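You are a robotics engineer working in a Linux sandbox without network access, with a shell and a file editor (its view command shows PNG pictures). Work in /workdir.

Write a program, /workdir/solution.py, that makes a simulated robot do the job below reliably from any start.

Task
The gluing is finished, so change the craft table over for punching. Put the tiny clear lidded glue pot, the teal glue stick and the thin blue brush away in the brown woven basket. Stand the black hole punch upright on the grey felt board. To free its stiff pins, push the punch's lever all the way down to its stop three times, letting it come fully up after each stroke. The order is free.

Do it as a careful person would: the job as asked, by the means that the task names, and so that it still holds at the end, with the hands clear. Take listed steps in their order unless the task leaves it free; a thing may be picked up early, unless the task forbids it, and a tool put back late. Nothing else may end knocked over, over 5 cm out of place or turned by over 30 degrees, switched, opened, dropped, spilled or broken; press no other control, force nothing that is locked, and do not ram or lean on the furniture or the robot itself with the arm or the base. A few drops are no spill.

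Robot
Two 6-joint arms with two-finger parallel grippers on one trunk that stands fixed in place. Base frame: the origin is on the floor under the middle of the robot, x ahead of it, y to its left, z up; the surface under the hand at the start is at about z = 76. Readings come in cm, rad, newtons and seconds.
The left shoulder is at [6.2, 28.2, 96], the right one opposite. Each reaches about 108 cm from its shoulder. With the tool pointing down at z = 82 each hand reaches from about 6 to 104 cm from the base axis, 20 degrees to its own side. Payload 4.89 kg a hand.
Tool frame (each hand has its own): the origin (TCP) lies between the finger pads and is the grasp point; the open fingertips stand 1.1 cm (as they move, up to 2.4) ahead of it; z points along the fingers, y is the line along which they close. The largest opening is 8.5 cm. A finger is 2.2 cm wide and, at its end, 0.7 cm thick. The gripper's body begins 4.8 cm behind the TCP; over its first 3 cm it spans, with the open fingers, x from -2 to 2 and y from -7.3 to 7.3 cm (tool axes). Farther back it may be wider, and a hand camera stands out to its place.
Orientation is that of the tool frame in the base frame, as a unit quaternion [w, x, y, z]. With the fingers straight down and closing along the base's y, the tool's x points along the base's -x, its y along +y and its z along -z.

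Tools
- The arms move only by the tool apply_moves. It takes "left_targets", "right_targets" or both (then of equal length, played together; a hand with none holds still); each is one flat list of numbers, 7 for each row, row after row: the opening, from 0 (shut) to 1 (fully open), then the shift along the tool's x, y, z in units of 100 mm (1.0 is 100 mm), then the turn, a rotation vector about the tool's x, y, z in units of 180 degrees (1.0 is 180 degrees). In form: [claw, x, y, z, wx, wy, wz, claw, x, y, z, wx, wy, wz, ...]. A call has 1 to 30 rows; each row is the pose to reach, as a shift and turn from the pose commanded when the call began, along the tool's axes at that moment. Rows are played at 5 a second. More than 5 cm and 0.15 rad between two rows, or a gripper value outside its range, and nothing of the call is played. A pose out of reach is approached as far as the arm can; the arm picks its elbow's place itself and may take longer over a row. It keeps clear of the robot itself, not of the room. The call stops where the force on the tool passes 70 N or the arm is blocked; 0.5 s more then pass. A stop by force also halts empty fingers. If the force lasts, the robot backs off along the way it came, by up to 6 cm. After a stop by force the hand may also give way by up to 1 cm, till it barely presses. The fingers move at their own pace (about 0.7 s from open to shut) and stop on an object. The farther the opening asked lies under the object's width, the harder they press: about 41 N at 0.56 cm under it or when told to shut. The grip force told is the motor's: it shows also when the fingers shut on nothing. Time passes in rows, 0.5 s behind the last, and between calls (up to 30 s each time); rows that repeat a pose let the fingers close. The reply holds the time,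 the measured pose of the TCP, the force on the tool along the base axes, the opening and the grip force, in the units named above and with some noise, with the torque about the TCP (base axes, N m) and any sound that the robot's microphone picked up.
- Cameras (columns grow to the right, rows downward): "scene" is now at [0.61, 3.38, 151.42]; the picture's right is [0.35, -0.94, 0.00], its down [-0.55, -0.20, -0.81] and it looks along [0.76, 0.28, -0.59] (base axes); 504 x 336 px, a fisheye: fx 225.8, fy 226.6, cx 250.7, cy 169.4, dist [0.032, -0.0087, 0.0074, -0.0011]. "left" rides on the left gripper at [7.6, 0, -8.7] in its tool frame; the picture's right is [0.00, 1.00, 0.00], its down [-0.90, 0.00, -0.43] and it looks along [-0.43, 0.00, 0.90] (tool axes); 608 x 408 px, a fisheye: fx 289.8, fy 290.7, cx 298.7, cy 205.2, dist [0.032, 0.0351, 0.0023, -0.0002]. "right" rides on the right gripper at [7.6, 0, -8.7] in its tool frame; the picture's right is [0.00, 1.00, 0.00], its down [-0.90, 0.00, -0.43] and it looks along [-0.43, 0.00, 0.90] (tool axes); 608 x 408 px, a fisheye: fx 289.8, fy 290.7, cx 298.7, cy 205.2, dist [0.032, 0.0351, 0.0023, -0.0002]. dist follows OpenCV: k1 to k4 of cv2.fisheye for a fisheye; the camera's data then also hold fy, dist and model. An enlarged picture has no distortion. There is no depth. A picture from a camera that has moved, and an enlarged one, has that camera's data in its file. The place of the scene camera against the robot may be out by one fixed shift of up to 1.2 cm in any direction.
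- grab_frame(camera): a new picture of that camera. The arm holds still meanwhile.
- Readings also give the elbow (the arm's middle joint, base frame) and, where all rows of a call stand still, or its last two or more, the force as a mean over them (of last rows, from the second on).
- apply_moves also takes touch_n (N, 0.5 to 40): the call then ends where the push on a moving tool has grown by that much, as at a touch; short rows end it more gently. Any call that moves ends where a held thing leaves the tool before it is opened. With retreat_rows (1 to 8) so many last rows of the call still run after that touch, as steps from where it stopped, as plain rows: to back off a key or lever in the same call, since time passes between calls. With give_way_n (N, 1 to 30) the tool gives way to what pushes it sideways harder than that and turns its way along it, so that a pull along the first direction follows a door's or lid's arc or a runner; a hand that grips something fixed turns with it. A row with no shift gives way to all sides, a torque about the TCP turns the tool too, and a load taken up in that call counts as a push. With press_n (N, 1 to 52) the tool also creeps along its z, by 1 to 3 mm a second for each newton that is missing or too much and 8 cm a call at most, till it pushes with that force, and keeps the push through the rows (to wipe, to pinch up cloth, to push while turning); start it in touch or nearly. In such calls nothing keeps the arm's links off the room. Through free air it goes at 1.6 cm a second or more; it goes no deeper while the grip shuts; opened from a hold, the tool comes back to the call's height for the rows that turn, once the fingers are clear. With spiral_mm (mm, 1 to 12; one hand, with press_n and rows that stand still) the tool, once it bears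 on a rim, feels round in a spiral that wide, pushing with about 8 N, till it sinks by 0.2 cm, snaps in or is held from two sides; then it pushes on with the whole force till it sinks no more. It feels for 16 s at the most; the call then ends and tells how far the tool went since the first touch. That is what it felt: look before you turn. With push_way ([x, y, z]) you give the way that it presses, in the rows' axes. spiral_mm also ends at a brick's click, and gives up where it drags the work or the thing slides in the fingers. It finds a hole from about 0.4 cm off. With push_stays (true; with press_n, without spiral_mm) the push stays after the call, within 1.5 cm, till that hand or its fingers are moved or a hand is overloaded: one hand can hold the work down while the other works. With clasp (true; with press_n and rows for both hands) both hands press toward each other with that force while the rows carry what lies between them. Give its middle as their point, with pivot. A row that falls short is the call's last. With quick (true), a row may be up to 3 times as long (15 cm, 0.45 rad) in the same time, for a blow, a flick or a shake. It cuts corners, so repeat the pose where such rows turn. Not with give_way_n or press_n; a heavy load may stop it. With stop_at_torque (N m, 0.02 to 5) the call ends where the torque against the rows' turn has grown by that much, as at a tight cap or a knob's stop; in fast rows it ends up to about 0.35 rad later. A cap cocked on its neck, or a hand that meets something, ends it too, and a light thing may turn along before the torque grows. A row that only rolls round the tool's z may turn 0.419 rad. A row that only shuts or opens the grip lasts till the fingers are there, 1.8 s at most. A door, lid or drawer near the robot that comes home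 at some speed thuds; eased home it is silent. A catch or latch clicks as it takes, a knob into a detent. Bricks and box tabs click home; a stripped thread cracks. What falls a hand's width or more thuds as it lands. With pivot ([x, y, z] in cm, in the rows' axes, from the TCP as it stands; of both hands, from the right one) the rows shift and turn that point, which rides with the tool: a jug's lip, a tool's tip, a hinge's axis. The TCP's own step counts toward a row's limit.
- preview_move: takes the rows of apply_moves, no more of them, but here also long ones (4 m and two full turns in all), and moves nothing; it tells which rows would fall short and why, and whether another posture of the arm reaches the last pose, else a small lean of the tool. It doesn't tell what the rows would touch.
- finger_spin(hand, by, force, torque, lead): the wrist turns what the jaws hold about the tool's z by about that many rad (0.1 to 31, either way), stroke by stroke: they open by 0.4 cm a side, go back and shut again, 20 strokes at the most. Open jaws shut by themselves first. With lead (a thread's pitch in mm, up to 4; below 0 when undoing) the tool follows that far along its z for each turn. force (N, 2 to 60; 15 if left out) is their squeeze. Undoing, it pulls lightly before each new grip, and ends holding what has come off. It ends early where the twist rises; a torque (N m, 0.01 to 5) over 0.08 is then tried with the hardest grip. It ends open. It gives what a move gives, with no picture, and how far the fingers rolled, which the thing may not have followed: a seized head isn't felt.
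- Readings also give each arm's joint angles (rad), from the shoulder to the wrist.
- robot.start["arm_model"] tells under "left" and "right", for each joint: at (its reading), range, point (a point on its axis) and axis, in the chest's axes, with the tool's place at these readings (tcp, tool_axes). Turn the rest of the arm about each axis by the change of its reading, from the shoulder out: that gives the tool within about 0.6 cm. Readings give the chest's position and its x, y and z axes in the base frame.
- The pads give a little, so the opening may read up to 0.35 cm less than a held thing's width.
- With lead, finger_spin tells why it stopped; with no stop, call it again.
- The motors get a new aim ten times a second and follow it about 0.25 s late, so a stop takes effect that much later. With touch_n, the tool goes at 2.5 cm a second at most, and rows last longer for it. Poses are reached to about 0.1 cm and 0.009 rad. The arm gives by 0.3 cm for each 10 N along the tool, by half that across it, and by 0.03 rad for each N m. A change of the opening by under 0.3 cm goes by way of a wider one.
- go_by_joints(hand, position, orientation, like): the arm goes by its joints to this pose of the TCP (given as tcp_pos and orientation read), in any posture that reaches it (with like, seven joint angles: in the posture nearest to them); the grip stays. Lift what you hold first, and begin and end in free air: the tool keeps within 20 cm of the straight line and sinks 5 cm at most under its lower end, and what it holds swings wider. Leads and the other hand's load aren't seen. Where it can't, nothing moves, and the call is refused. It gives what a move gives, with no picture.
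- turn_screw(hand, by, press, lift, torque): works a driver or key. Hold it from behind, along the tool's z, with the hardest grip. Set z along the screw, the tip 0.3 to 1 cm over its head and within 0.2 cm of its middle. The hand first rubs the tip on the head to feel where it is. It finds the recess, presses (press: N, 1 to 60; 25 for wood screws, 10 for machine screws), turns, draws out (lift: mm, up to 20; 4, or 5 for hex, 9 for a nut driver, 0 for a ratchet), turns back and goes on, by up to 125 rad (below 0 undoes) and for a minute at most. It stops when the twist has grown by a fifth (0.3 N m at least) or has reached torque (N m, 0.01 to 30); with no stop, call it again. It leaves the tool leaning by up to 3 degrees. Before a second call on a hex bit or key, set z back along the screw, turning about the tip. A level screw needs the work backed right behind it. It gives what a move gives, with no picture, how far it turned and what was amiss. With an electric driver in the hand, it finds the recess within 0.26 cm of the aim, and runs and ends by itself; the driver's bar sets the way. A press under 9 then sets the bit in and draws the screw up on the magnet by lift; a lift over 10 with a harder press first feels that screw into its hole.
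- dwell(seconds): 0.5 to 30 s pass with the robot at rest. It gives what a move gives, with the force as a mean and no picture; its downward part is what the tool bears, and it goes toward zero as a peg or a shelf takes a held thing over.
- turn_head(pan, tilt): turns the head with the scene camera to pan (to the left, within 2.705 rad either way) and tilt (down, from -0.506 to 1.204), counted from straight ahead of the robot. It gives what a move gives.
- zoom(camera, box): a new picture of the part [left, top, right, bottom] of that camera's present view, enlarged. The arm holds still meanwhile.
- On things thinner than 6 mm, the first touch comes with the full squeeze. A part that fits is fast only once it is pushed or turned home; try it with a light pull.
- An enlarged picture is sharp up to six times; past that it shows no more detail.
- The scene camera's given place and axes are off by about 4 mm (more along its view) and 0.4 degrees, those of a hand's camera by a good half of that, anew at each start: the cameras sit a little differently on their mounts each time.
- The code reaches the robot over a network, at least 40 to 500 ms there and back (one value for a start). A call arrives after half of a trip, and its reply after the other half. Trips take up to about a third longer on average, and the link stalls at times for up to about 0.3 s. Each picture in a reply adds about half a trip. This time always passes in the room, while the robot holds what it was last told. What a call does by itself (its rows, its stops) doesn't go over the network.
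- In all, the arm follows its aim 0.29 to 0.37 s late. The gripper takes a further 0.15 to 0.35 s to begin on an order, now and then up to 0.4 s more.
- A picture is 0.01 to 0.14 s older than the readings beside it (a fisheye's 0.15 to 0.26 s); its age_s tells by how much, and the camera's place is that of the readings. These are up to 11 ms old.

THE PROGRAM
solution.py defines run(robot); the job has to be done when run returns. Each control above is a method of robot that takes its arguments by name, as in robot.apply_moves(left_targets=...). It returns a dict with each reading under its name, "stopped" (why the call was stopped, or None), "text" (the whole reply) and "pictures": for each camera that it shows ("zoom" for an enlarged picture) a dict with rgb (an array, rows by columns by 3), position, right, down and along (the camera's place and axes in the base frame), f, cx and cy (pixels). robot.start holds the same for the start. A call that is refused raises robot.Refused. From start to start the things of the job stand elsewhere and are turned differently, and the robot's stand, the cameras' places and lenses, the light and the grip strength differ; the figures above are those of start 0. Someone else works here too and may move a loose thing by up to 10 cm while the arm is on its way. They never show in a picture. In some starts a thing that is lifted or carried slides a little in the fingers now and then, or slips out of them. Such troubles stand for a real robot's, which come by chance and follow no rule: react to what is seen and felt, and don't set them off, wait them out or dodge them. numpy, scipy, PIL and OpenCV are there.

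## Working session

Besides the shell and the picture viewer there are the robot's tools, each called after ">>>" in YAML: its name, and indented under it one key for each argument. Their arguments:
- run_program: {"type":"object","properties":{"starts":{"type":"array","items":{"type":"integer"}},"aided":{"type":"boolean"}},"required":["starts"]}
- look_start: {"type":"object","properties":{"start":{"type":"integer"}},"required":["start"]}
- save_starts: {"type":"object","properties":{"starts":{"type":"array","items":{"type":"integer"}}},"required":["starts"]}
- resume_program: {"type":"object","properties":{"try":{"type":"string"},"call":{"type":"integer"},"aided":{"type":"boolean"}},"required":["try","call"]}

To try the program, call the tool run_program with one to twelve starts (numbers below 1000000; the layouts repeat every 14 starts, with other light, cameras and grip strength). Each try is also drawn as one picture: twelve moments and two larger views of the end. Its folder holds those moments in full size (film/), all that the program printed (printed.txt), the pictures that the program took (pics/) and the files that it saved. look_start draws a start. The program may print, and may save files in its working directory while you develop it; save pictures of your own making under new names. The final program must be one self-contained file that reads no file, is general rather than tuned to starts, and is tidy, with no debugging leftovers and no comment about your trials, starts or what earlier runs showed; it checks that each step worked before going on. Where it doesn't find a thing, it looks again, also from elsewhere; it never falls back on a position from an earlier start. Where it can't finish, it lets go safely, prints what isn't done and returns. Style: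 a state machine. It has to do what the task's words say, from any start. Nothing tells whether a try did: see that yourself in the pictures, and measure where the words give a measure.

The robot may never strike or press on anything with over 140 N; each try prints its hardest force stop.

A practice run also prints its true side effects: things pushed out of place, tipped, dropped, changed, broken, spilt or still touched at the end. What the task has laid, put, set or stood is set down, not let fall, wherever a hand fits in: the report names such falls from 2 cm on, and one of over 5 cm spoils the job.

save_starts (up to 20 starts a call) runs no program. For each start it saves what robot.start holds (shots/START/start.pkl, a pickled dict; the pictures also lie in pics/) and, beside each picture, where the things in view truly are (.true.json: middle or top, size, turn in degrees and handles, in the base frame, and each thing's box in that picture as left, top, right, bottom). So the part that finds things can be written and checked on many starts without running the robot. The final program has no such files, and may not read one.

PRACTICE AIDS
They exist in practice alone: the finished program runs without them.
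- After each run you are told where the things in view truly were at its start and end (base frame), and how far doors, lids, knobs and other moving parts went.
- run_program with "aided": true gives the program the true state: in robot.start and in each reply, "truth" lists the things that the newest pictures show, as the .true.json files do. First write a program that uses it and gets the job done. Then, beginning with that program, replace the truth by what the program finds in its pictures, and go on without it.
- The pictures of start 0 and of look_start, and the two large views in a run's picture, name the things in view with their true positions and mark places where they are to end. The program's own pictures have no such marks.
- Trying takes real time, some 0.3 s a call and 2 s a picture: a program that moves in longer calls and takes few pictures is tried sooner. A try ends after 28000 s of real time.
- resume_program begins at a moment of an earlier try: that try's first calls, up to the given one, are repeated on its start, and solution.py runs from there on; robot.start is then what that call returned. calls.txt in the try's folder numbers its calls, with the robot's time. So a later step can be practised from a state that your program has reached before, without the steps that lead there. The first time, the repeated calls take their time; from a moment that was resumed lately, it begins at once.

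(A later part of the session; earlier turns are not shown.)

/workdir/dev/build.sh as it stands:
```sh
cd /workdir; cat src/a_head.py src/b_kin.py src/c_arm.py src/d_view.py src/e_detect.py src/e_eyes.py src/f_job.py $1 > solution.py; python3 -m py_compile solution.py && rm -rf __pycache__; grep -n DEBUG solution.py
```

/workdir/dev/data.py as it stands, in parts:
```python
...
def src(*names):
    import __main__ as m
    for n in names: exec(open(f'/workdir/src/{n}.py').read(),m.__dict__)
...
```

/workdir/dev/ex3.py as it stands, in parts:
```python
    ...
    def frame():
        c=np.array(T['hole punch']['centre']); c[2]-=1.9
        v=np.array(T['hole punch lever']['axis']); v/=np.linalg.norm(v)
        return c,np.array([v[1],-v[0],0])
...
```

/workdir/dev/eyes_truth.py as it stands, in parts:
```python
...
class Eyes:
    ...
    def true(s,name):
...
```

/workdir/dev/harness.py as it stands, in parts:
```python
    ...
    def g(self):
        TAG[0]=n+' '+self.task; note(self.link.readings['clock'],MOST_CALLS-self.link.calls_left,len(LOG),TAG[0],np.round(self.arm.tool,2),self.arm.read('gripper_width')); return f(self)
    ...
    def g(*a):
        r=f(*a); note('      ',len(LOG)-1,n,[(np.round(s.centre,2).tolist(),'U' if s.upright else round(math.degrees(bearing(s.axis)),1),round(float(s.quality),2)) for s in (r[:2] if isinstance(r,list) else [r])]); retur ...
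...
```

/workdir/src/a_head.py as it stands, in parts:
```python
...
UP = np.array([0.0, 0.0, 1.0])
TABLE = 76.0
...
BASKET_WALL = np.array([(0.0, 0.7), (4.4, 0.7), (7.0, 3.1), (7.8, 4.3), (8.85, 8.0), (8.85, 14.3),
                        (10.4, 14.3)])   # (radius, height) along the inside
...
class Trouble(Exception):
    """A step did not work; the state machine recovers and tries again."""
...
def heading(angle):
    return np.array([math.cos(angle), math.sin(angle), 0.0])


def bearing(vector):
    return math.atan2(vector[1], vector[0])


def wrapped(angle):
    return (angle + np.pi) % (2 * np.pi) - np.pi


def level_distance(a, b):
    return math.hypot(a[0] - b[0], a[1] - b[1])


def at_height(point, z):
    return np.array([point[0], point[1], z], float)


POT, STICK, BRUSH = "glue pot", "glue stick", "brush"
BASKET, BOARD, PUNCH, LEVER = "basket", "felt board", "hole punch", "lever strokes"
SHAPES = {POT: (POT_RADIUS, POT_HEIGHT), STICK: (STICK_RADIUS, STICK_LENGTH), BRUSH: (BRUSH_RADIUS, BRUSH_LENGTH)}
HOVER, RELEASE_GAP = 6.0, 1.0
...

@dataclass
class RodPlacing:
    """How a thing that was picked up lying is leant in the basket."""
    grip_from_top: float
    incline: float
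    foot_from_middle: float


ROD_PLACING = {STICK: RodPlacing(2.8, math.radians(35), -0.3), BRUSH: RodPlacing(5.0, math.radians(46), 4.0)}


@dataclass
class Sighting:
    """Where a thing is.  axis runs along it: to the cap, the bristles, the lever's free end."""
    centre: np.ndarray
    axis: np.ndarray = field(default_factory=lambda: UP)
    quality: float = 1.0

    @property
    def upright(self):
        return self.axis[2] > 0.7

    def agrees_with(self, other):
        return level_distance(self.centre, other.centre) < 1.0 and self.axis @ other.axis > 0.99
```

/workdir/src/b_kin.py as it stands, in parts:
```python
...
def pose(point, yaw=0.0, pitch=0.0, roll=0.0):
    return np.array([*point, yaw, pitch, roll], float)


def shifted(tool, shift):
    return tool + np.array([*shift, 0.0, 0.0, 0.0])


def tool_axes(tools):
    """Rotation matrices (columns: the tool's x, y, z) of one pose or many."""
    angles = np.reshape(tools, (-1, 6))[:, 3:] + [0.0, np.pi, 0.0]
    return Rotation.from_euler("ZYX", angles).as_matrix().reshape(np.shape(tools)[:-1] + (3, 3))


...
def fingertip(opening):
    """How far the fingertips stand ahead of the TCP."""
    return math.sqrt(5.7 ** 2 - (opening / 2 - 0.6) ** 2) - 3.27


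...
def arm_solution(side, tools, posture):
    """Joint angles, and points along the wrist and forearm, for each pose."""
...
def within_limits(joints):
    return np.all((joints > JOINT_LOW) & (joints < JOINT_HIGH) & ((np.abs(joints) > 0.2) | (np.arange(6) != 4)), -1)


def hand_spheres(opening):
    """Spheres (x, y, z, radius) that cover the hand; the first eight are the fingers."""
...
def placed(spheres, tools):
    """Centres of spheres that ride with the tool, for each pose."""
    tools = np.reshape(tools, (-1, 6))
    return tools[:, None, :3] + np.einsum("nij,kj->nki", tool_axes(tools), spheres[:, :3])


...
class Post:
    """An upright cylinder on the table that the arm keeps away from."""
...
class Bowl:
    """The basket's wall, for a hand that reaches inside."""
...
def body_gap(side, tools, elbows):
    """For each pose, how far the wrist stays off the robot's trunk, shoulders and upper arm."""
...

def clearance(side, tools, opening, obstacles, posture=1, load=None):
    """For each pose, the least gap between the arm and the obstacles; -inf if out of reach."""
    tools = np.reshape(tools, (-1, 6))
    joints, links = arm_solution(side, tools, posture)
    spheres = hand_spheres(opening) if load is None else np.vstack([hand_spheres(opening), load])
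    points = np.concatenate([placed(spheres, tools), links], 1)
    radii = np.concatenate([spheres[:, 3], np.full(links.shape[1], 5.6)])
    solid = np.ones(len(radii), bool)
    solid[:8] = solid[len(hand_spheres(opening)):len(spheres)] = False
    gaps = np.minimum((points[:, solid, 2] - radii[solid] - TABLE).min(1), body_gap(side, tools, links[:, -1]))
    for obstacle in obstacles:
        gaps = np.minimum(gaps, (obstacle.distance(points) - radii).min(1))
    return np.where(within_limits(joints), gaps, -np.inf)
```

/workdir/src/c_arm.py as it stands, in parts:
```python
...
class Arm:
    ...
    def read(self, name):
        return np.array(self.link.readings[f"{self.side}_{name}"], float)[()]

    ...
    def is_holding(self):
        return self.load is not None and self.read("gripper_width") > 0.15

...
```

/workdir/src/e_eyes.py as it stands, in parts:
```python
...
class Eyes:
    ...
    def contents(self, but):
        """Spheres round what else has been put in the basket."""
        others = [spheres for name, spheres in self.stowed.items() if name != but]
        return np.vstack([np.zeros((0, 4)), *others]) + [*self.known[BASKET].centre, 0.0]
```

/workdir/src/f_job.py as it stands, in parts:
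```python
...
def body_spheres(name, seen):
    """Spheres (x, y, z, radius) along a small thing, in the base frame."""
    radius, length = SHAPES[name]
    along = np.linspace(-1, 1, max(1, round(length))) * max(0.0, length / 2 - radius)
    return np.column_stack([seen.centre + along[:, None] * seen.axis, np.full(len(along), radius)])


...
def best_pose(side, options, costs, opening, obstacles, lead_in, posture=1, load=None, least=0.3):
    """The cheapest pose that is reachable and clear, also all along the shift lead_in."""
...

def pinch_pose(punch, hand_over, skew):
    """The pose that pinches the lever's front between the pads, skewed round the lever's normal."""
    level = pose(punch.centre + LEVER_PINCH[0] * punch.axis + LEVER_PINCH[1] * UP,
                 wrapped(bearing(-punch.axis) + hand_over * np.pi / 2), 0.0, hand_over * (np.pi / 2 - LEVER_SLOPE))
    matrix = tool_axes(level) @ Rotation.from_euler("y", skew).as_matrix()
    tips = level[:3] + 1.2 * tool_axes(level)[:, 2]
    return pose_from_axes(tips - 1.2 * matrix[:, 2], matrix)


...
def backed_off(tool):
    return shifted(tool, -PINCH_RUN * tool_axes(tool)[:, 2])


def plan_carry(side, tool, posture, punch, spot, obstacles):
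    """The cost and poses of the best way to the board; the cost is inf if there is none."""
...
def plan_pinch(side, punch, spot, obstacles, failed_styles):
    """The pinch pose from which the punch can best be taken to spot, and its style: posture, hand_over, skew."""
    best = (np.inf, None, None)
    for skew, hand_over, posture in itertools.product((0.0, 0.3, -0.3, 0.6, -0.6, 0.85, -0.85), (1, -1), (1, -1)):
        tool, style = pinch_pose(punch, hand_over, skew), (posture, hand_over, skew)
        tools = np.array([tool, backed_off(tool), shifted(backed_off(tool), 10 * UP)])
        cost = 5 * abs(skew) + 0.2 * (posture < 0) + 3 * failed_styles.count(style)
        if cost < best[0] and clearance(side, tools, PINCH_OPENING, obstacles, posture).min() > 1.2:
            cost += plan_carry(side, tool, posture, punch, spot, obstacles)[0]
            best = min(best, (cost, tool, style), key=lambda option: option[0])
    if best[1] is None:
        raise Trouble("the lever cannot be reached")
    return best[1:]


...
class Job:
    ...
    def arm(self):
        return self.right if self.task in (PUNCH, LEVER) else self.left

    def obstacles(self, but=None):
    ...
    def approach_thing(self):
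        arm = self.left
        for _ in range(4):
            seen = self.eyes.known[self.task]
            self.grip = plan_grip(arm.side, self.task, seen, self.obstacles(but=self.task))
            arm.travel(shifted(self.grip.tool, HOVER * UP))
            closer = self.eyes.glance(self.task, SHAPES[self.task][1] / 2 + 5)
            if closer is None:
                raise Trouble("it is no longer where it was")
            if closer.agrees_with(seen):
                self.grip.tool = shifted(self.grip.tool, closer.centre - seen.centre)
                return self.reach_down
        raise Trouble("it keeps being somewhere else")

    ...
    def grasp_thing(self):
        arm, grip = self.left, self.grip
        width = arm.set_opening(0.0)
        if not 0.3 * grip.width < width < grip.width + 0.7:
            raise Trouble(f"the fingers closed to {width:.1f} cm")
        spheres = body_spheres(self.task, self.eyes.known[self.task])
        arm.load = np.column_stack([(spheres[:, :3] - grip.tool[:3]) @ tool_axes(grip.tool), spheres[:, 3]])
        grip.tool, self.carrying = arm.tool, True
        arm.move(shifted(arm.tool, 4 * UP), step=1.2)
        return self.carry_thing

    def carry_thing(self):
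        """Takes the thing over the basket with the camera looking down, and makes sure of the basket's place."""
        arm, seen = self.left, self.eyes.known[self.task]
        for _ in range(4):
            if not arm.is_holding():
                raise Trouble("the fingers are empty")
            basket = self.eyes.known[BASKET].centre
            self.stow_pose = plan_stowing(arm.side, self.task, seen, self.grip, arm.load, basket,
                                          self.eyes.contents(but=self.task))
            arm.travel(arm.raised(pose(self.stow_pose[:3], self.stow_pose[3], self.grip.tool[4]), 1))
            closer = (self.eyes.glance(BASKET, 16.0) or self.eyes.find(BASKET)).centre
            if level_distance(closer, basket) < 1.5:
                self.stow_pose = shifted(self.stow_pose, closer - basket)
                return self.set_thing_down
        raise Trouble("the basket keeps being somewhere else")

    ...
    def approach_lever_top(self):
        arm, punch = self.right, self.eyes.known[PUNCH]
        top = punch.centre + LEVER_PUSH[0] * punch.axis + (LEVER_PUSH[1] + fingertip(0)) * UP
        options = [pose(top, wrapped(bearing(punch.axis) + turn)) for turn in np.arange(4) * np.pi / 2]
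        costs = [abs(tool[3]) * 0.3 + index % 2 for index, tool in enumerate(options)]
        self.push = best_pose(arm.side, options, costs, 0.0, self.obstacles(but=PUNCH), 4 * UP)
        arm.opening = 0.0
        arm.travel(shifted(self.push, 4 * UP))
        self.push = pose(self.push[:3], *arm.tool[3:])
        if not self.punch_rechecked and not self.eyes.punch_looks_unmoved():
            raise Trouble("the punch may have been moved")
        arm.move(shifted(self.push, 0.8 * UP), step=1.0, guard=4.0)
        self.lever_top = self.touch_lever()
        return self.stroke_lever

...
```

View /workdir/runs/011_start103/film.png

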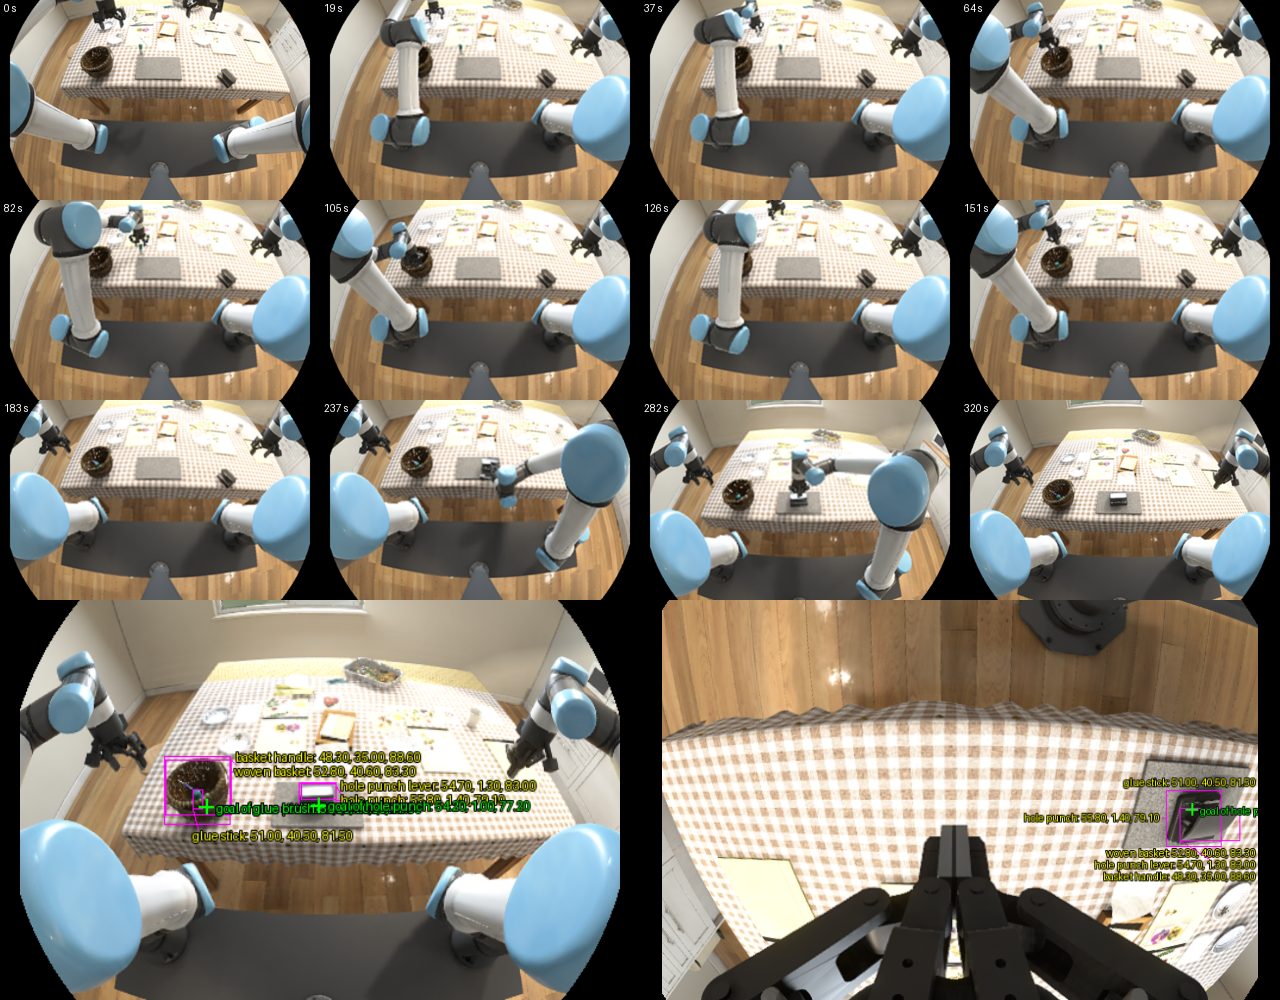

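```bash
cd /workdir; python3 - <<'E'
s=open('src/a_head.py').read()
a=s.index('@dataclass\nclass RodPlacing'); b=s.index('@dataclass\nclass Sighting')
s=s[:a]+'''# A thing that is picked up lying is gripped this far from one end and leant against the basket's wall:
# (incline, how far its foot stands beyond the basket's middle), the preferred way first.
GRIP_FROM_END = {STICK: 2.8, BRUSH: 5.0}
LEANS = {STICK: ((0.61, -0.3), (0.45, 1.0)), BRUSH: ((0.8, 4.0), (0.7, 5.5), (0.59, 6.7))}


'''+s[b:]
open('src/a_head.py','w').write(s)
s=open('src/f_job.py').read()
a=s.index('@dataclass\nclass Grip'); b=s.index('def pinch_pose')
s=s[:a]+'''@dataclass
class Grip:
    """How a small thing is taken: the tool's pose, the fingers' gaps and the thing's spheres in the tool's frame."""
    tool: np.ndarray
    opening: float
    width: float
    load: np.ndarray
    upright: bool


@dataclass
class Heap:
    """Things that already lie in the basket, as spheres."""
    spheres: np.ndarray

    def distance(self, points):
        gaps = np.linalg.norm(points[..., None, :] - self.spheres[:, :3], axis=-1) - self.spheres[:, 3]
        return gaps.min(-1, initial=np.inf)


def usable_poses(side, options, costs, opening, obstacles, lead_in, least=0.3):
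    """The poses that are reachable and clear, also all along the shift lead_in, the cheapest first."""
    options = np.array(options)
    gaps = np.min([clearance(side, shifted(options, share * lead_in), opening, obstacles)
                   for share in np.linspace(0, 1, 6)], 0)
    total = np.where(gaps > least, np.array(costs) + 3 * np.maximum(0, 2.0 - gaps), np.inf)
    if not np.isfinite(total.min()):
        raise Trouble("there is no room for the hand")
    return options[np.argsort(total)[:np.isfinite(total).sum()]]


def plan_grip(side, name, seen, obstacles, basket, contents):
    """The best grip from which the thing can also be set down in the basket."""
    radius, length = SHAPES[name]
    opening = 2 * radius + 2.0
    if seen.upright:
        depth = 1.3 if name == POT else 2.6
        tips = [(seen.centre + UP * (length / 2 - depth), yaw) for yaw in np.radians(np.arange(-165, 180, 15))]
    else:
        # The end on the camera's side will point up in the basket; the grip is near that end.
        offset = length / 2 - GRIP_FROM_END[name]
        floor = seen.centre[2] - radius + (0.3 if name == STICK else 0.0)
        tips = [(at_height(seen.centre + s * offset * seen.axis, floor), bearing(-s * seen.axis)) for s in (1, -1)]
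    options, costs = [], []
    for (point, yaw), pitch in itertools.product(tips, (0.0, -0.12, 0.12, -0.25, 0.25, -0.4, 0.4)):
        tool = pose(point + UP * 1.1 * abs(math.sin(pitch)), yaw, pitch)
        options.append(shifted(tool, -fingertip(2 * radius) * tool_axes(tool)[:, 2]))
        wrong_end = not seen.upright and (point - seen.centre) @ seen.axis < 0
        costs.append(0.3 * abs(yaw) + 12 * abs(pitch) + 5 * wrong_end)
    body = seen.centre + np.outer(np.linspace(-1, 1, round(length)) * max(0.0, length / 2 - radius), seen.axis)
    for tool in usable_poses(side, options, costs, opening, obstacles, HOVER * UP)[:10]:
        load = np.column_stack([(body - tool[:3]) @ tool_axes(tool), np.full(len(body), radius)])
        grip = Grip(tool, opening, 2 * radius, load, seen.upright)
        with contextlib.suppress(Trouble):
            plan_stowing(side, name, grip, basket, contents)
            return grip
    raise Trouble("no grip leads into the basket")


def plan_stowing(side, name, grip, basket, contents):
    """The tool's pose at which the held thing rests in the basket."""
    radius, heap = SHAPES[name][0], Heap(contents)
    if grip.upright:
        places = [(0.0, 2.1 * heading(turn), 0.0) for turn in np.radians(np.arange(0, 360, 45))]
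        places += [(0.0, away * heading(0.0), 0.0) for away in (1.0, 1.5, 2.6)]
    else:
        places = [(incline, np.array([beyond, aside, 0.0]), 2.0 * rank)
                  for rank, (incline, beyond) in enumerate(LEANS[name]) for aside in (0.0, -1.2, 1.2)]
    options, costs = [], []
    for yaw, (incline, offset, dislike) in itertools.product(np.radians(np.arange(-165, 180, 15)), places):
        tool = pose((0, 0, 0), yaw, grip.tool[4] + incline)
        riding = placed(grip.load, tool)[0]
        height = TABLE + np.interp(np.linalg.norm(offset), *BASKET_WALL.T) + radius
        foot = at_height(basket + Rotation.from_euler("z", yaw).apply(offset), height)
        options.append(shifted(tool, foot - riding[riding[:, 2].argmin()]))
        gap = heap.distance(riding + options[-1][:3]).min() - radius
        crowding = 2 * max(0.0, 2.0 - gap) + 10 * max(0.0, 0.6 - gap)
        costs.append(0.3 * abs(wrapped(yaw - grip.tool[3])) + 0.2 * abs(yaw) + crowding + dislike)
    return usable_poses(side, options, costs, grip.width + RELEASE_GAP, [Bowl(basket), heap], 12 * UP, least=-0.5)[0]


'''+s[b:]
s=s.replace("""            self.grip = plan_grip(arm.side, self.task, seen, self.obstacles(but=self.task))
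""","""            self.grip = plan_grip(arm.side, self.task, seen, self.obstacles(but=self.task),
                                  self.eyes.known[BASKET].centre, self.eyes.contents(but=self.task))
""")
s=s.replace("""        spheres = body_spheres(self.task, self.eyes.known[self.task])
        arm.load = np.column_stack([(spheres[:, :3] - grip.tool[:3]) @ tool_axes(grip.tool), spheres[:, 3]])
        grip.tool, self.carrying = arm.tool, True
""","""        arm.load, grip.tool, self.carrying = grip.load, arm.tool, True
""")
s=s.replace("""        arm, seen = self.left, self.eyes.known[self.task]
        for _ in range(4):
            if not arm.is_holding():""","""        arm = self.left
        for _ in range(4):
            if not arm.is_holding():""")
s=s.replace("""plan_stowing(arm.side, self.task, seen, self.grip, arm.load, basket,
                                          self.eyes.contents(but=self.task))""","""plan_stowing(arm.side, self.task, self.grip, basket, self.eyes.contents(but=self.task))""")
s=s.replace("best_pose(arm.side, options, costs, 0.0, self.obstacles(but=PUNCH), 4 * UP)","usable_poses(arm.side, options, costs, 0.0, self.obstacles(but=PUNCH), 4 * UP)[0]")
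open('src/f_job.py','w').write(s)
s=open('src/b_kin.py').read()
a=s.index('def clearance')
s=s[:a]+'''def clearance(side, tools, opening, obstacles, posture=1):
    """For each pose, the least gap between the arm and the obstacles; -inf if out of reach."""
    tools = np.reshape(tools, (-1, 6))
    joints, links = arm_solution(side, tools, posture)
    spheres = hand_spheres(opening)
    points = np.concatenate([placed(spheres, tools), links], 1)
    radii = np.concatenate([spheres[:, 3], np.full(links.shape[1], 5.6)])
    gaps = np.minimum((points[..., 2] - radii - TABLE)[:, 8:].min(1), body_gap(side, tools, links[:, -1]))
    for obstacle in obstacles:
        gaps = np.minimum(gaps, (obstacle.distance(points) - radii).min(1))
    return np.where(within_limits(joints), gaps, -np.inf)
'''
open('src/b_kin.py','w').write(s)
E
cat > dev/plantest2.py <<'E'
from data import *; src('a_head','b_kin','c_arm','d_view','e_detect','e_eyes','f_job')
import time,sys,collections
rng=np.random.default_rng(1); SH=float(sys.argv[1]); N=int(sys.argv[2])
fails=collections.Counter()
for k in range(14):
    tr={}
    for f in glob.glob(f'/workdir/shots/{k}/**/*.true.json',recursive=True):
        d=json.load(open(f)); d=d if isinstance(d,list) else d.get('things',[])
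        for t in d:
            if 'centre' in t: tr[t['name']]=t
    if 'glue pot' not in tr or 'hole punch' not in tr: print(k,'missing',list(tr)); continue
    C=lambda n: np.array(tr[n]['centre'])
    out=f'{k}:'
    for it in range(N):
        j=lambda: rng.uniform(0.2,1)*SH*heading(rng.uniform(0,7))
        basket=at_height(C('woven basket'),TABLE)+j()*.3; cont=np.zeros((0,4)); ob=[Post(basket,13,TABLE+14.6)]
        for n,s in ((POT,Sighting(C('glue pot')+j())),(STICK,Sighting(C('glue stick')+j()) if it%2==0 else Sighting(at_height(C('glue stick')+j(),77.23),heading(rng.uniform(0,7)))),(BRUSH,Sighting(C('glue brush')+j(),heading(0.56+rng.normal()*SH/20)))):
            if level_distance(s.centre,basket)<13: continue
            try:
                t0=time.time(); g=plan_grip('left',n,s,ob,basket,cont); p=plan_stowing('left',n,g,basket,cont)
                gap=clearance('left',p,g.width+1,[Bowl(basket),Heap(cont)])[0]
                if it<2 and (n!=POT or g.tool[4]): out+=f' {n[-5:]} y{g.tool[3]:.1f} p{g.tool[4]:.2f}>{p[4]:.2f} gap {gap:.1f};'
                cont=np.vstack([cont,np.column_stack([placed(g.load,p)[0],g.load[:,3]])])
            except Trouble as t: fails[n,str(t)]+=1; out+=f' FAIL {n} {s.centre} {s.upright} d{level_distance(s.centre,basket):.0f};'
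        board=at_height(C('glue pot')-[35.1,33.2,0],77.2); pu=Sighting(at_height(C('hole punch')+j(),76),heading(math.radians(tr['hole punch']['yaw']-90)+rng.normal()*max(SH/20,.03)))
        try: _,st=plan_pinch('right',pu,board,ob,[]); out+=f' {st}' if it==0 else ''
        except Trouble as t: fails[PUNCH,str(t)]+=1; out+=f' FAIL punch {pu.centre} {math.degrees(bearing(pu.axis)):.0f};'
    print(out,flush=True)
print(fails)
E
cd dev; time python3 plantest2.py 1 6
```

```text
0: stick y-0.3 p0.00>0.00 gap 2.5; brush y-2.6 p0.00>0.70 gap 2.2; (-1, 1, 0.0) stick y1.4 p0.00>0.61 gap 1.0; brush y-2.6 p0.00>0.70 gap 2.2;
1: stick y0.0 p0.00>0.00 gap 2.5; brush y-2.7 p0.00>0.70 gap 2.2; (1, 1, 0.0) stick y-3.1 p0.00>0.61 gap 1.0; brush y-2.7 p0.00>0.70 gap 2.2;
2: stick y0.0 p0.00>0.00 gap 2.5; brush y-2.5 p0.12>0.71 gap 1.8; (1, 1, 0.3) stick y-1.7 p0.00>0.61 gap 1.0; brush y-2.6 p0.25>0.84 gap 0.3;
3: stick y0.0 p0.00>0.00 gap 2.5; brush y-2.6 p0.00>0.70 gap 2.2; (1, 1, 0.3) stick y-1.3 p0.00>0.61 gap 1.0; brush y-2.7 p0.00>0.70 gap 2.2;
4: stick y0.0 p0.00>0.00 gap 2.5; brush y-2.6 p0.00>0.70 gap 2.2; (1, 1, 0.0) stick y-2.8 p0.00>0.61 gap 1.0; brush y-2.7 p0.00>0.70 gap 2.2;
5: stick y0.0 p0.00>0.00 gap 2.5; brush y-2.6 p0.00>0.70 gap 2.2; FAIL punch [ 46.57 -45.75  76.  ] 129; stick y-0.3 p0.00>0.61 gap 1.0; brush y-2.5 p0.00>0.70 gap 2.2;
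6: stick y0.5 p0.00>0.00 gap 2.5; brush y-2.6 p0.00>0.70 gap 2.2; (1, 1, 0.0) stick y1.9 p0.00>0.61 gap 1.0; brush y-2.6 p0.00>0.70 gap 2.2;
7: stick y0.0 p0.00>0.00 gap 2.5; brush y-2.5 p0.00>0.70 gap 2.2; (1, 1, 0.3) stick y1.9 p0.00>0.61 gap 1.0; brush y-2.6 p0.00>0.70 gap 2.2;
8: stick y0.0 p0.00>0.00 gap 2.5; brush y-2.5 p0.00>0.70 gap 2.2; (-1, 1, 0.3) stick y-0.1 p0.00>0.61 gap 1.0; brush y-2.6 p0.00>0.70 gap 2.2;
9: stick y-1.0 p0.00>0.00 gap 2.5; brush y-2.6 p0.00>0.70 gap 2.2; (1, 1, 0.6) stick y3.0 p-0.25>0.36 gap 0.6; brush y-2.7 p0.00>0.70 gap 2.2; FAIL glue stick [45.68 10.84 77.23] False d17;
10: stick y0.0 p0.00>0.00 gap 2.5; brush y-2.6 p0.00>0.70 gap 2.2; (1, 1, 0.0) stick y-3.0 p0.00>0.61 gap 1.0; brush y-2.6 p0.00>0.70 gap 2.2;
11: stick y0.0 p0.00>0.00 gap 2.5; brush y-2.5 p0.00>0.70 gap 2.2; (1, -1, 0.0) stick y-0.5 p0.00>0.61 gap 1.0; brush y-2.6 p0.00>0.70 gap 2.2;
12: stick y0.0 p0.00>0.00 gap 2.5; brush y-2.6 p0.00>0.70 gap 2.2; (1, 1, 0.0) stick y0.4 p0.00>0.61 gap 1.0; brush y-2.5 p0.00>0.70 gap 2.2;
13: stick y0.0 p0.00>0.00 gap 2.5; brush y-2.6 p0.00>0.70 gap 2.2; (1, 1, 0.0) stick y-0.2 p0.00>0.61 gap 1.0; brush y-2.6 p0.00>0.70 gap 2.2;
Counter({('hole punch', 'the lever cannot be reached'): 1, ('glue stick', 'there is no room for the hand'): 1})
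real	0m33.335s
user	0m31.913s
sys	0m1.184s
```

```bash
cd /workdir/dev; cat > plantest3.py <<'E'
from data import *; src('a_head','b_kin','c_arm','d_view','e_detect','e_eyes','f_job')
import sys
ob=[Post(np.array([53,36,76.]),13,TABLE+14.6)]; board=np.array([54,-2,77.2])
yaws=range(0,360,15); print(' '*10+''.join(f'{y:5d}' for y in yaws))
for x,y in ((42,-30),(42,-46),(47,-46),(42,-58),(50,-30),(50,-58),(58,-44),(52,-18)):
    out=f'{x:4d} {y:4d} '
    for yaw in yaws:
        try: _,st=plan_pinch('right',Sighting(np.array([x,y,76.]),heading(math.radians(yaw))),board,ob,[]); out+=f'{st[2]:5.1f}'
        except Trouble: out+='    X'
    print(out,flush=True)
pu=Sighting(np.array([46.57,-45.75,76.]),heading(math.radians(129)))
for skew in (0,.3,-.3,.6,-.6,.85,-.85,1.2,-1.2):
  for h in (1,-1):
    for p in (1,-1):
        t=pinch_pose(pu,h,skew); ts=np.array([t,backed_off(t),shifted(backed_off(t),10*UP)]); j,l=arm_solution('right',ts,p)
        c=clearance('right',ts,3.6,ob,p)
        if h==1: print(skew,h,p,c,body_gap('right',ts,l[:,-1]),j[1], round(plan_carry('right',t,p,pu,board,ob)[0],1))
E
time python3 plantest3.py
```

```text
              0   15   30   45   60   75   90  105  120  135  150  165  180  195  210  225  240  255  270  285  300  315  330  345
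  42  -30   0.0  0.0  0.0  0.0  0.0  0.0  0.0  0.3  0.6  0.8    X    X  0.3  0.8  0.6  0.3  0.0  0.0  0.0  0.0  0.0  0.0  0.0  0.0
  42  -46   0.0  0.0  0.0  0.0  0.0  0.3  0.3  0.6  0.8    X    X -0.8 -0.6  0.6  0.3  0.0  0.0  0.0  0.0  0.0  0.0  0.0  0.0  0.0
  47  -46   0.0  0.0  0.0  0.0  0.0  0.3  0.3  0.6  0.3    X    X  0.8  0.6  0.3  0.0  0.0  0.0  0.0  0.0  0.0  0.0  0.0  0.0  0.0
  42  -58   0.0  0.0  0.0  0.0  0.3  0.6 -0.6 -0.3  0.0    X  0.8  0.6  0.3  0.3  0.0  0.0  0.0  0.0  0.0  0.0  0.0  0.0  0.0  0.0
  50  -30   0.0  0.0  0.0  0.0  0.0  0.0  0.0 -0.3  0.6  0.6  0.3  0.0  0.3  0.6  0.6  0.3  0.0  0.0  0.0  0.0  0.0  0.0  0.0  0.0
  50  -58   0.0  0.0  0.0  0.0  0.3  0.6  0.6  0.3  0.0  0.0  0.3  0.6  0.3  0.0  0.0  0.0  0.0  0.0  0.0  0.0  0.0  0.0  0.0  0.0
  58  -44   0.6  0.3  0.0  0.0  0.0  0.3  0.3  0.6  0.3  0.0  0.0  0.3  0.3  0.0  0.0  0.0  0.0  0.0  0.0  0.0  0.0  0.0  0.3  0.6
  52  -18   0.3  0.3  0.6  0.3  0.0  0.0  0.0  0.3  0.3  0.6  0.3  0.0  0.0  0.3  0.3  0.0  0.0  0.0  0.0  0.0  0.0  0.0  0.0  0.0
0 1 1 [-1.76  -inf  -inf] [3.19 3.71 4.81] [ 0.41  1.    2.56  4.39  2.78 -0.86] inf
0 1 -1 [1.89 -inf -inf] [9.19 9.73 9.06] [ 0.41  0.46  2.3   0.44 -2.78  2.28] 1.4
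0.3 1 1 [-inf -inf -inf] [10.66 17.1  17.31] [0.44 0.57 2.47 2.75 2.9  0.22] inf
0.3 1 -1 [-inf -inf -inf] [14.46 11.96 10.77] [ 0.44  0.86  1.92 -0.65 -2.9  -2.93] inf
-0.3 1 1 [-inf -3.1 -inf] [-1.48 -3.1  -4.4 ] [ 0.17  1.32  2.67 -1.04  2.29 -1.29] inf
-0.3 1 -1 [1.77 0.07 0.07] [1.77 0.07 0.07] [ 0.17  0.2   2.69  1.01 -2.29  1.86] 2.0
0.6 1 1 [-inf -inf -inf] [22.36 25.06 24.75] [0.4  0.55 2.11 1.65 2.75 0.91] inf
0.6 1 -1 [-inf -inf -inf] [12.26 12.19 11.91] [ 0.4   1.05  1.73  4.9  -2.75 -2.23] inf
-0.6 1 1 [-4.23  -inf  -inf] [-4.23 -9.12 -9.12] [-0.87 -4.17  2.74 -0.11  0.99 -1.56] inf
-0.6 1 -1 [-inf -inf -inf] [-4.23 -9.12 -9.12] [-0.87  0.27  3.1   1.56 -0.99  1.58] inf
0.85 1 1 [ -inf  2.39 12.39] [26.3  28.33 27.62] [0.34 0.67 1.86 1.27 2.6  1.11] inf
0.85 1 -1 [ -inf -3.33  6.67] [12.41 12.72 13.01] [ 0.34  1.14  1.57  4.59 -2.6  -2.03] inf
-0.85 1 1 [-inf -inf -inf] [ -6.18 -13.08 -13.08] [-1.69 -3.03  2.93 -0.62  0.19  2.8 ] inf
-0.85 1 -1 [-inf -inf -inf] [ -6.18 -13.08 -13.08] [-1.69  1.39  2.76  0.48 -0.19 -0.34] inf
1.2 1 1 [ 0.73  1.35 11.35] [28.86 29.81 28.83] [0.22 0.84 1.55 0.96 2.39 1.25] 2.6
1.2 1 -1 [-6.66 -6.07  3.93] [13.04 13.67 14.22] [ 0.22  1.26  1.33  4.29 -2.39 -1.89] inf
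-1.2 1 1 [-inf -inf -inf] [-2.34 -5.64 -5.64] [-2.17  1.12  3.08  2.74  0.92  1.87] inf
-1.2 1 -1 [-5.78 -6.09  -inf] [-2.34 -5.64 -6.05] [-2.17  1.69  2.62 -0.3  -0.92 -1.28] inf
real	0m17.747s
user	0m17.809s
sys	0m0.052s
```

```bash
cd /workdir/dev; cat selfcol3.py; cat ex7.py | head -40; ls ../runs/010_start14 ../runs/008_start0 ../runs/007_start0; python3 selfcol3.py 2>&1 | tail -25
```

```text
import sys; sys.path.insert(0,'dev'); from selfcol import *
import pickle
OK,BAD,Jo,Jb,Fo,Fb=pickle.load(open('/tmp/sc.pkl','rb'))
a=np.abs(Jb[:,4]); print(np.sort(a[a>2.3])[:12])
for i in np.where(a<2.65)[0]:
    t=BAD[i][0]; J,l=arm_solution('right',t,BAD[i][1])
    print(Jb[i],{k:round(float(Fb[k][i]),1) for k in('wr-pan','wr-shoulder','wr-upper','wr-trunk','wr-bar','kn-shoulder','kn-upper')},body_gap('right',t,l[:,-1]))
P=np.vstack([o[0] for o in OK]); g=np.concatenate([body_gap('right',o[0],arm_solution('right',*o)[1][:,-1]) for o in OK]); print((g<0).mean(),(g<1.2).mean())
for k in('wr-pan','wr-shoulder','wr-upper','wr-trunk','wr-bar'): print(k,np.sort(Fo[k])[:6])
import json,re
def fk(side,j):
    sign=SIDE_SIGN[side]; pan=-sign*j[0]; lean,bend,nod,swing,spin=j[1:]
    out=heading(pan); across=np.cross(UP,out)
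    d=lambda a: out*math.sin(a)+UP*math.cos(a)
    knuckle=UPPER_ARM*d(lean)+FOREARM*d(lean+bend)-sign*WRIST_OFFSET*across
    link=d(lean+bend-(nod-np.pi/2))
    z=np.cross(across,link)*math.sin(swing)-sign*across*math.cos(swing)
    s=sign*spin
    x=-link*math.cos(s)+np.cross(z,link)*math.sin(s)
    M=np.column_stack([x,np.cross(z,x),z])
    return PAN_AXIS*[1,sign,1]+knuckle+WRIST_LINK*link+TOOL_LENGTH*z,M
def run(robot):
    link=Link(robot); link.calls_left=10**6
    L,R=Arm(link,'left'),Arm(link,'right'); L.park()
    seed=int(abs(link.readings['right_tcp_pos'][0]*100+link.readings['right_tcp_pos'][1]*1000)); rng=np.random.default_rng(seed)
    out=[]
    R.opening=3.6; R.move(pose((55,-35,118)))
    for posture in (1,-1):
      for ho in (1,-1):
        # a free pose of this family
        c=[pinch_pose(Sighting(np.array([62,-35,105.]),heading(a)),ho,0) for a in np.radians(np.arange(90,271,10))]
        J=arm_solution('right',np.array(c),posture)[0]
        k=np.argmin(np.abs(np.abs(J[:,4])-1.4)+10*~within_limits(J))
        try: R.swing_to(c[k],posture)
        except Trouble as t: print(t); continue
        start=R.tool; M=tool_axes(start)
        for i in range(90):
            g=pinch_pose(Sighting(np.array([rng.uniform(36,68),rng.uniform(-68,5),76+rng.uniform(0,4)+(rng.random()<.25)*12]),heading(rng.uniform(-np.pi,np.pi))),ho,rng.choice([0,0,.3,-.3,.6,-.6]))
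            if rng.random()<.5: g=backed_off(g)
            g[3]=start[3]+wrapped(g[3]-start[3])
            n=28; b=start+(g-start)*(np.arange(1,n+1)/n)[:,None]
            b[:,2]=start[2]+(g[2]-start[2])*np.minimum(1,np.arange(1,n+1)/10)
            rows=np.column_stack([np.full(n,3.6/8.5),(b[:,:3]-start[:3])@M/10,Rotation.from_matrix(M.T@tool_axes(b)).as_rotvec()/np.pi])
            try: r=link.call('preview_move',right_targets=rows.ravel().tolist())
            except Trouble as t: print(t); continue
            out.append(dict(posture=posture,poses=b.tolist(),text=r.get('right hand would fall short')))
        json.dump(out,open('prev.json','w'))
    print(len(out),sum(bool(o['text']) for o in out))
../runs/007_start0:
calls.txt
film
film.png
pics
printed.txt
solution.py

../runs/008_start0:
b0.pkl
b1.pkl
b2.pkl
b3.pkl
calls.txt
film
film.png
pics
printed.txt
solution.py
tmp.pkl

../runs/010_start14:
calls.txt
film
film.png
pics
prev.json
printed.txt
solution.py
[-0.15 -0.48  2.6   0.3  -1.36 -1.63] {'wr-pan': 17.1, 'wr-shoulder': 12.3, 'wr-upper': 12.0, 'wr-trunk': 35.1, 'wr-bar': 30.2, 'kn-shoulder': 22.0, 'kn-upper': 20.1} [-2.48]
[-0.35 -0.55  2.61  0.15 -0.82 -1.8 ] {'wr-pan': 15.9, 'wr-shoulder': 11.9, 'wr-upper': 11.5, 'wr-trunk': 37.6, 'wr-bar': 31.2, 'kn-shoulder': 21.9, 'kn-upper': 20.0} [-3.8]
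[-0.39  0.13  2.76  1.07 -1.3  -1.69] {'wr-pan': 16.9, 'wr-shoulder': 12.0, 'wr-upper': 12.0, 'wr-trunk': 40.1, 'wr-bar': 21.2, 'kn-shoulder': 15.8, 'kn-upper': 14.5} [-1.5]
[-0.46 -0.08  2.67  0.74 -1.06 -1.73] {'wr-pan': 17.8, 'wr-shoulder': 12.7, 'wr-upper': 12.8, 'wr-trunk': 43.1, 'wr-bar': 26.0, 'kn-shoulder': 19.3, 'kn-upper': 17.8} [-0.34]
[-0.59 -0.06  2.7   0.76 -0.91 -1.79] {'wr-pan': 17.1, 'wr-shoulder': 12.0, 'wr-upper': 12.1, 'wr-trunk': 44.7, 'wr-bar': 25.3, 'kn-shoulder': 18.3, 'kn-upper': 16.9} [-1.01]
[-0.54  0.22  2.75  1.06 -0.8  -1.81] {'wr-pan': 16.5, 'wr-shoulder': 12.9, 'wr-upper': 13.0, 'wr-trunk': 43.5, 'wr-bar': 21.1, 'kn-shoulder': 16.3, 'kn-upper': 15.0} [-1.55]
[-0.96  0.07  2.71  0.84 -0.75 -1.84] {'wr-pan': 17.0, 'wr-shoulder': 12.5, 'wr-upper': 12.7, 'wr-trunk': 50.5, 'wr-bar': 24.0, 'kn-shoulder': 18.0, 'kn-upper': 16.6} [-1.03]
[-0.3   0.02  2.71  0.86 -0.81  1.43] {'wr-pan': 17.0, 'wr-shoulder': 12.4, 'wr-upper': 12.5, 'wr-trunk': 40.0, 'wr-bar': 23.0, 'kn-shoulder': 17.7, 'kn-upper': 16.3} [-1.02]
[-0.65  0.06  2.7   0.79 -0.67  1.25] {'wr-pan': 16.9, 'wr-shoulder': 12.4, 'wr-upper': 12.5, 'wr-trunk': 45.9, 'wr-bar': 24.0, 'kn-shoulder': 18.1, 'kn-upper': 16.7} [-1.2]
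[-0.18 -0.45  2.6   0.32 -1.25  1.44] {'wr-pan': 17.3, 'wr-shoulder': 12.7, 'wr-upper': 12.5, 'wr-trunk': 36.1, 'wr-bar': 30.3, 'kn-shoulder': 22.2, 'kn-upper': 20.3} [-2.07]
[-0.23  0.09  2.74  1.01 -1.82  1.68] {'wr-pan': 18.1, 'wr-shoulder': 12.3, 'wr-upper': 12.3, 'wr-trunk': 37.2, 'wr-bar': 21.4, 'kn-shoulder': 16.7, 'kn-upper': 15.4} [-1.]
[-0.55 -0.02  2.7   0.84 -1.12  1.45] {'wr-pan': 17.5, 'wr-shoulder': 12.3, 'wr-upper': 12.4, 'wr-trunk': 44.1, 'wr-bar': 24.8, 'kn-shoulder': 18.1, 'kn-upper': 16.7} [-0.69]
[-1.31 -0.46  2.58 -0.18 -0.36  0.92] {'wr-pan': 16.1, 'wr-shoulder': 12.7, 'wr-upper': 11.4, 'wr-trunk': 49.8, 'wr-bar': 33.4, 'kn-shoulder': 22.7, 'kn-upper': 20.7} [-4.5]
[-0.39 -0.07  2.72  0.82 -1.27  1.49] {'wr-pan': 17.0, 'wr-shoulder': 11.2, 'wr-upper': 11.2, 'wr-trunk': 40.3, 'wr-bar': 24.0, 'kn-shoulder': 17.4, 'kn-upper': 16.0} [-1.36]
[-0.41 -0.37  2.62  0.45 -1.44 -1.67] {'wr-pan': 17.5, 'wr-shoulder': 12.3, 'wr-upper': 12.2, 'wr-trunk': 40.3, 'wr-bar': 29.9, 'kn-shoulder': 21.2, 'kn-upper': 19.5} [-1.46]
[-0.76  0.15  2.73  0.92 -0.67 -1.93] {'wr-pan': 16.5, 'wr-shoulder': 12.4, 'wr-upper': 12.5, 'wr-trunk': 47.1, 'wr-bar': 22.5, 'kn-shoulder': 16.9, 'kn-upper': 15.6} [-1.6]
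[-0.17  0.04  2.73  0.97 -1.33 -1.55] {'wr-pan': 17.5, 'wr-shoulder': 12.3, 'wr-upper': 12.4, 'wr-trunk': 37.0, 'wr-bar': 21.7, 'kn-shoulder': 17.1, 'kn-upper': 15.8} [-0.79]
[-0.21 -0.38  2.62  0.42 -1.   -1.59] {'wr-pan': 16.9, 'wr-shoulder': 12.4, 'wr-upper': 12.4, 'wr-trunk': 37.5, 'wr-bar': 29.1, 'kn-shoulder': 21.3, 'kn-upper': 19.5} [-1.67]
[-0.63  0.    2.7   0.85 -1.06 -1.71] {'wr-pan': 17.6, 'wr-shoulder': 12.6, 'wr-upper': 12.7, 'wr-trunk': 45.8, 'wr-bar': 25.0, 'kn-shoulder': 18.3, 'kn-upper': 16.9} [-0.55]
0.017390701863784382 0.038799972285734084
wr-pan [16.24 16.36 16.47 16.57 16.81 16.84]
wr-shoulder [11.92 12.39 12.41 12.44 12.64 12.65]
wr-upper [ 9.15  9.19  9.43  9.74  9.86 10.01]
wr-trunk [ 7.52  8.94  9.08 10.36 10.37 11.21]
wr-bar [12.67 12.74 12.9  12.96 13.12 13.19]
```

```bash
cd /workdir; python3 - <<'E'
s=open('src/b_kin.py').read()
s=s.replace("""    gaps = np.minimum((points[..., 2] - radii - TABLE)[:, 8:].min(1), body_gap(side, tools, links[:, -1]))
""","""    gaps = (points[..., 2] - radii - TABLE)[:, 8:].min(1)
""")
s=s.replace("return np.where(within_limits(joints), gaps, -np.inf)","return np.where(within_limits(joints) & (body_gap(side, tools, links[:, -1]) > 0), gaps, -np.inf)")
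open('src/b_kin.py','w').write(s)
s=open('src/f_job.py').read()
s=s.replace("""    for skew, hand_over, posture in itertools.product((0.0, 0.3, -0.3, 0.6, -0.6, 0.85, -0.85), (1, -1), (1, -1)):
""","""    skews = sorted(np.arange(-10, 11) / 10, key=abs)
    for skew, hand_over, posture in itertools.product(skews, (1, -1), (1, -1)):
""")
s=s.replace("""        cost = 5 * abs(skew) + 0.2 * (posture < 0) + 3 * failed_styles.count(style)
""","""        failures = sum(failed[:2] == style[:2] and abs(failed[2] - skew) < 0.25 for failed in failed_styles)
        cost = 5 * abs(skew) + 0.2 * (posture < 0) + 3 * failures
""")
open('src/f_job.py','w').write(s)
E
cd dev; sed -i '/^pu=Sighting/,$d' plantest3.py; sed -i 's/^for x,y in .*/for x,y in ((38,-30),(42,-30),(42,-46),(47,-46),(42,-58),(38,-52),(50,-30)):/' plantest3.py; time python3 plantest3.py; cd ..; sh dev/build.sh dev/harness.py
```

```text
              0   15   30   45   60   75   90  105  120  135  150  165  180  195  210  225  240  255  270  285  300  315  330  345
  38  -30   0.0  0.0  0.0  0.0  0.0  0.0  0.0  0.1 -0.3  0.6  0.9    X    X  0.9 -0.6  0.3  0.1  0.0  0.0  0.0  0.0  0.0  0.0  0.0
  42  -30   0.0  0.0  0.0  0.0  0.0  0.0  0.0  0.2 -0.4 -0.5 -0.3  0.0 -0.3 -0.8  0.5  0.2  0.0  0.0  0.0  0.0  0.0  0.0  0.0  0.0
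  42  -46   0.0  0.0  0.0  0.0  0.0 -0.1  0.3 -0.6 -0.9 -0.1 -0.2 -0.9 -0.6  0.4  0.1  0.0  0.0  0.0  0.0  0.0  0.0  0.0  0.0  0.0
  47  -46   0.0  0.0  0.0  0.0  0.0 -0.1 -0.3 -0.6 -0.3 -0.1 -0.1 -0.4 -0.7  0.3  0.0  0.0  0.0  0.0  0.0  0.0  0.0  0.0  0.0  0.0
  42  -58   0.0  0.0  0.0  0.0 -0.1 -0.4 -0.6 -0.3  0.0 -0.2 -0.5 -0.5  0.3  0.0  0.0  0.0  0.0  0.0  0.0  0.0  0.0  0.0  0.0  0.0
  38  -52   0.0  0.0  0.0  0.0  0.0 -0.2  0.5 -0.7    X    X    X -0.8 -0.6  0.3  0.0  0.0  0.0  0.0  0.0  0.0  0.0  0.0  0.0  0.0
  50  -30   0.0  0.0  0.0  0.0  0.0  0.0  0.0 -0.3 -0.7  0.4 -0.1  0.0 -0.2 -0.5  0.4  0.1  0.0  0.0  0.0  0.0  0.0  0.0  0.0  0.0
real	0m34.297s
user	0m34.186s
sys	0m0.055s
```

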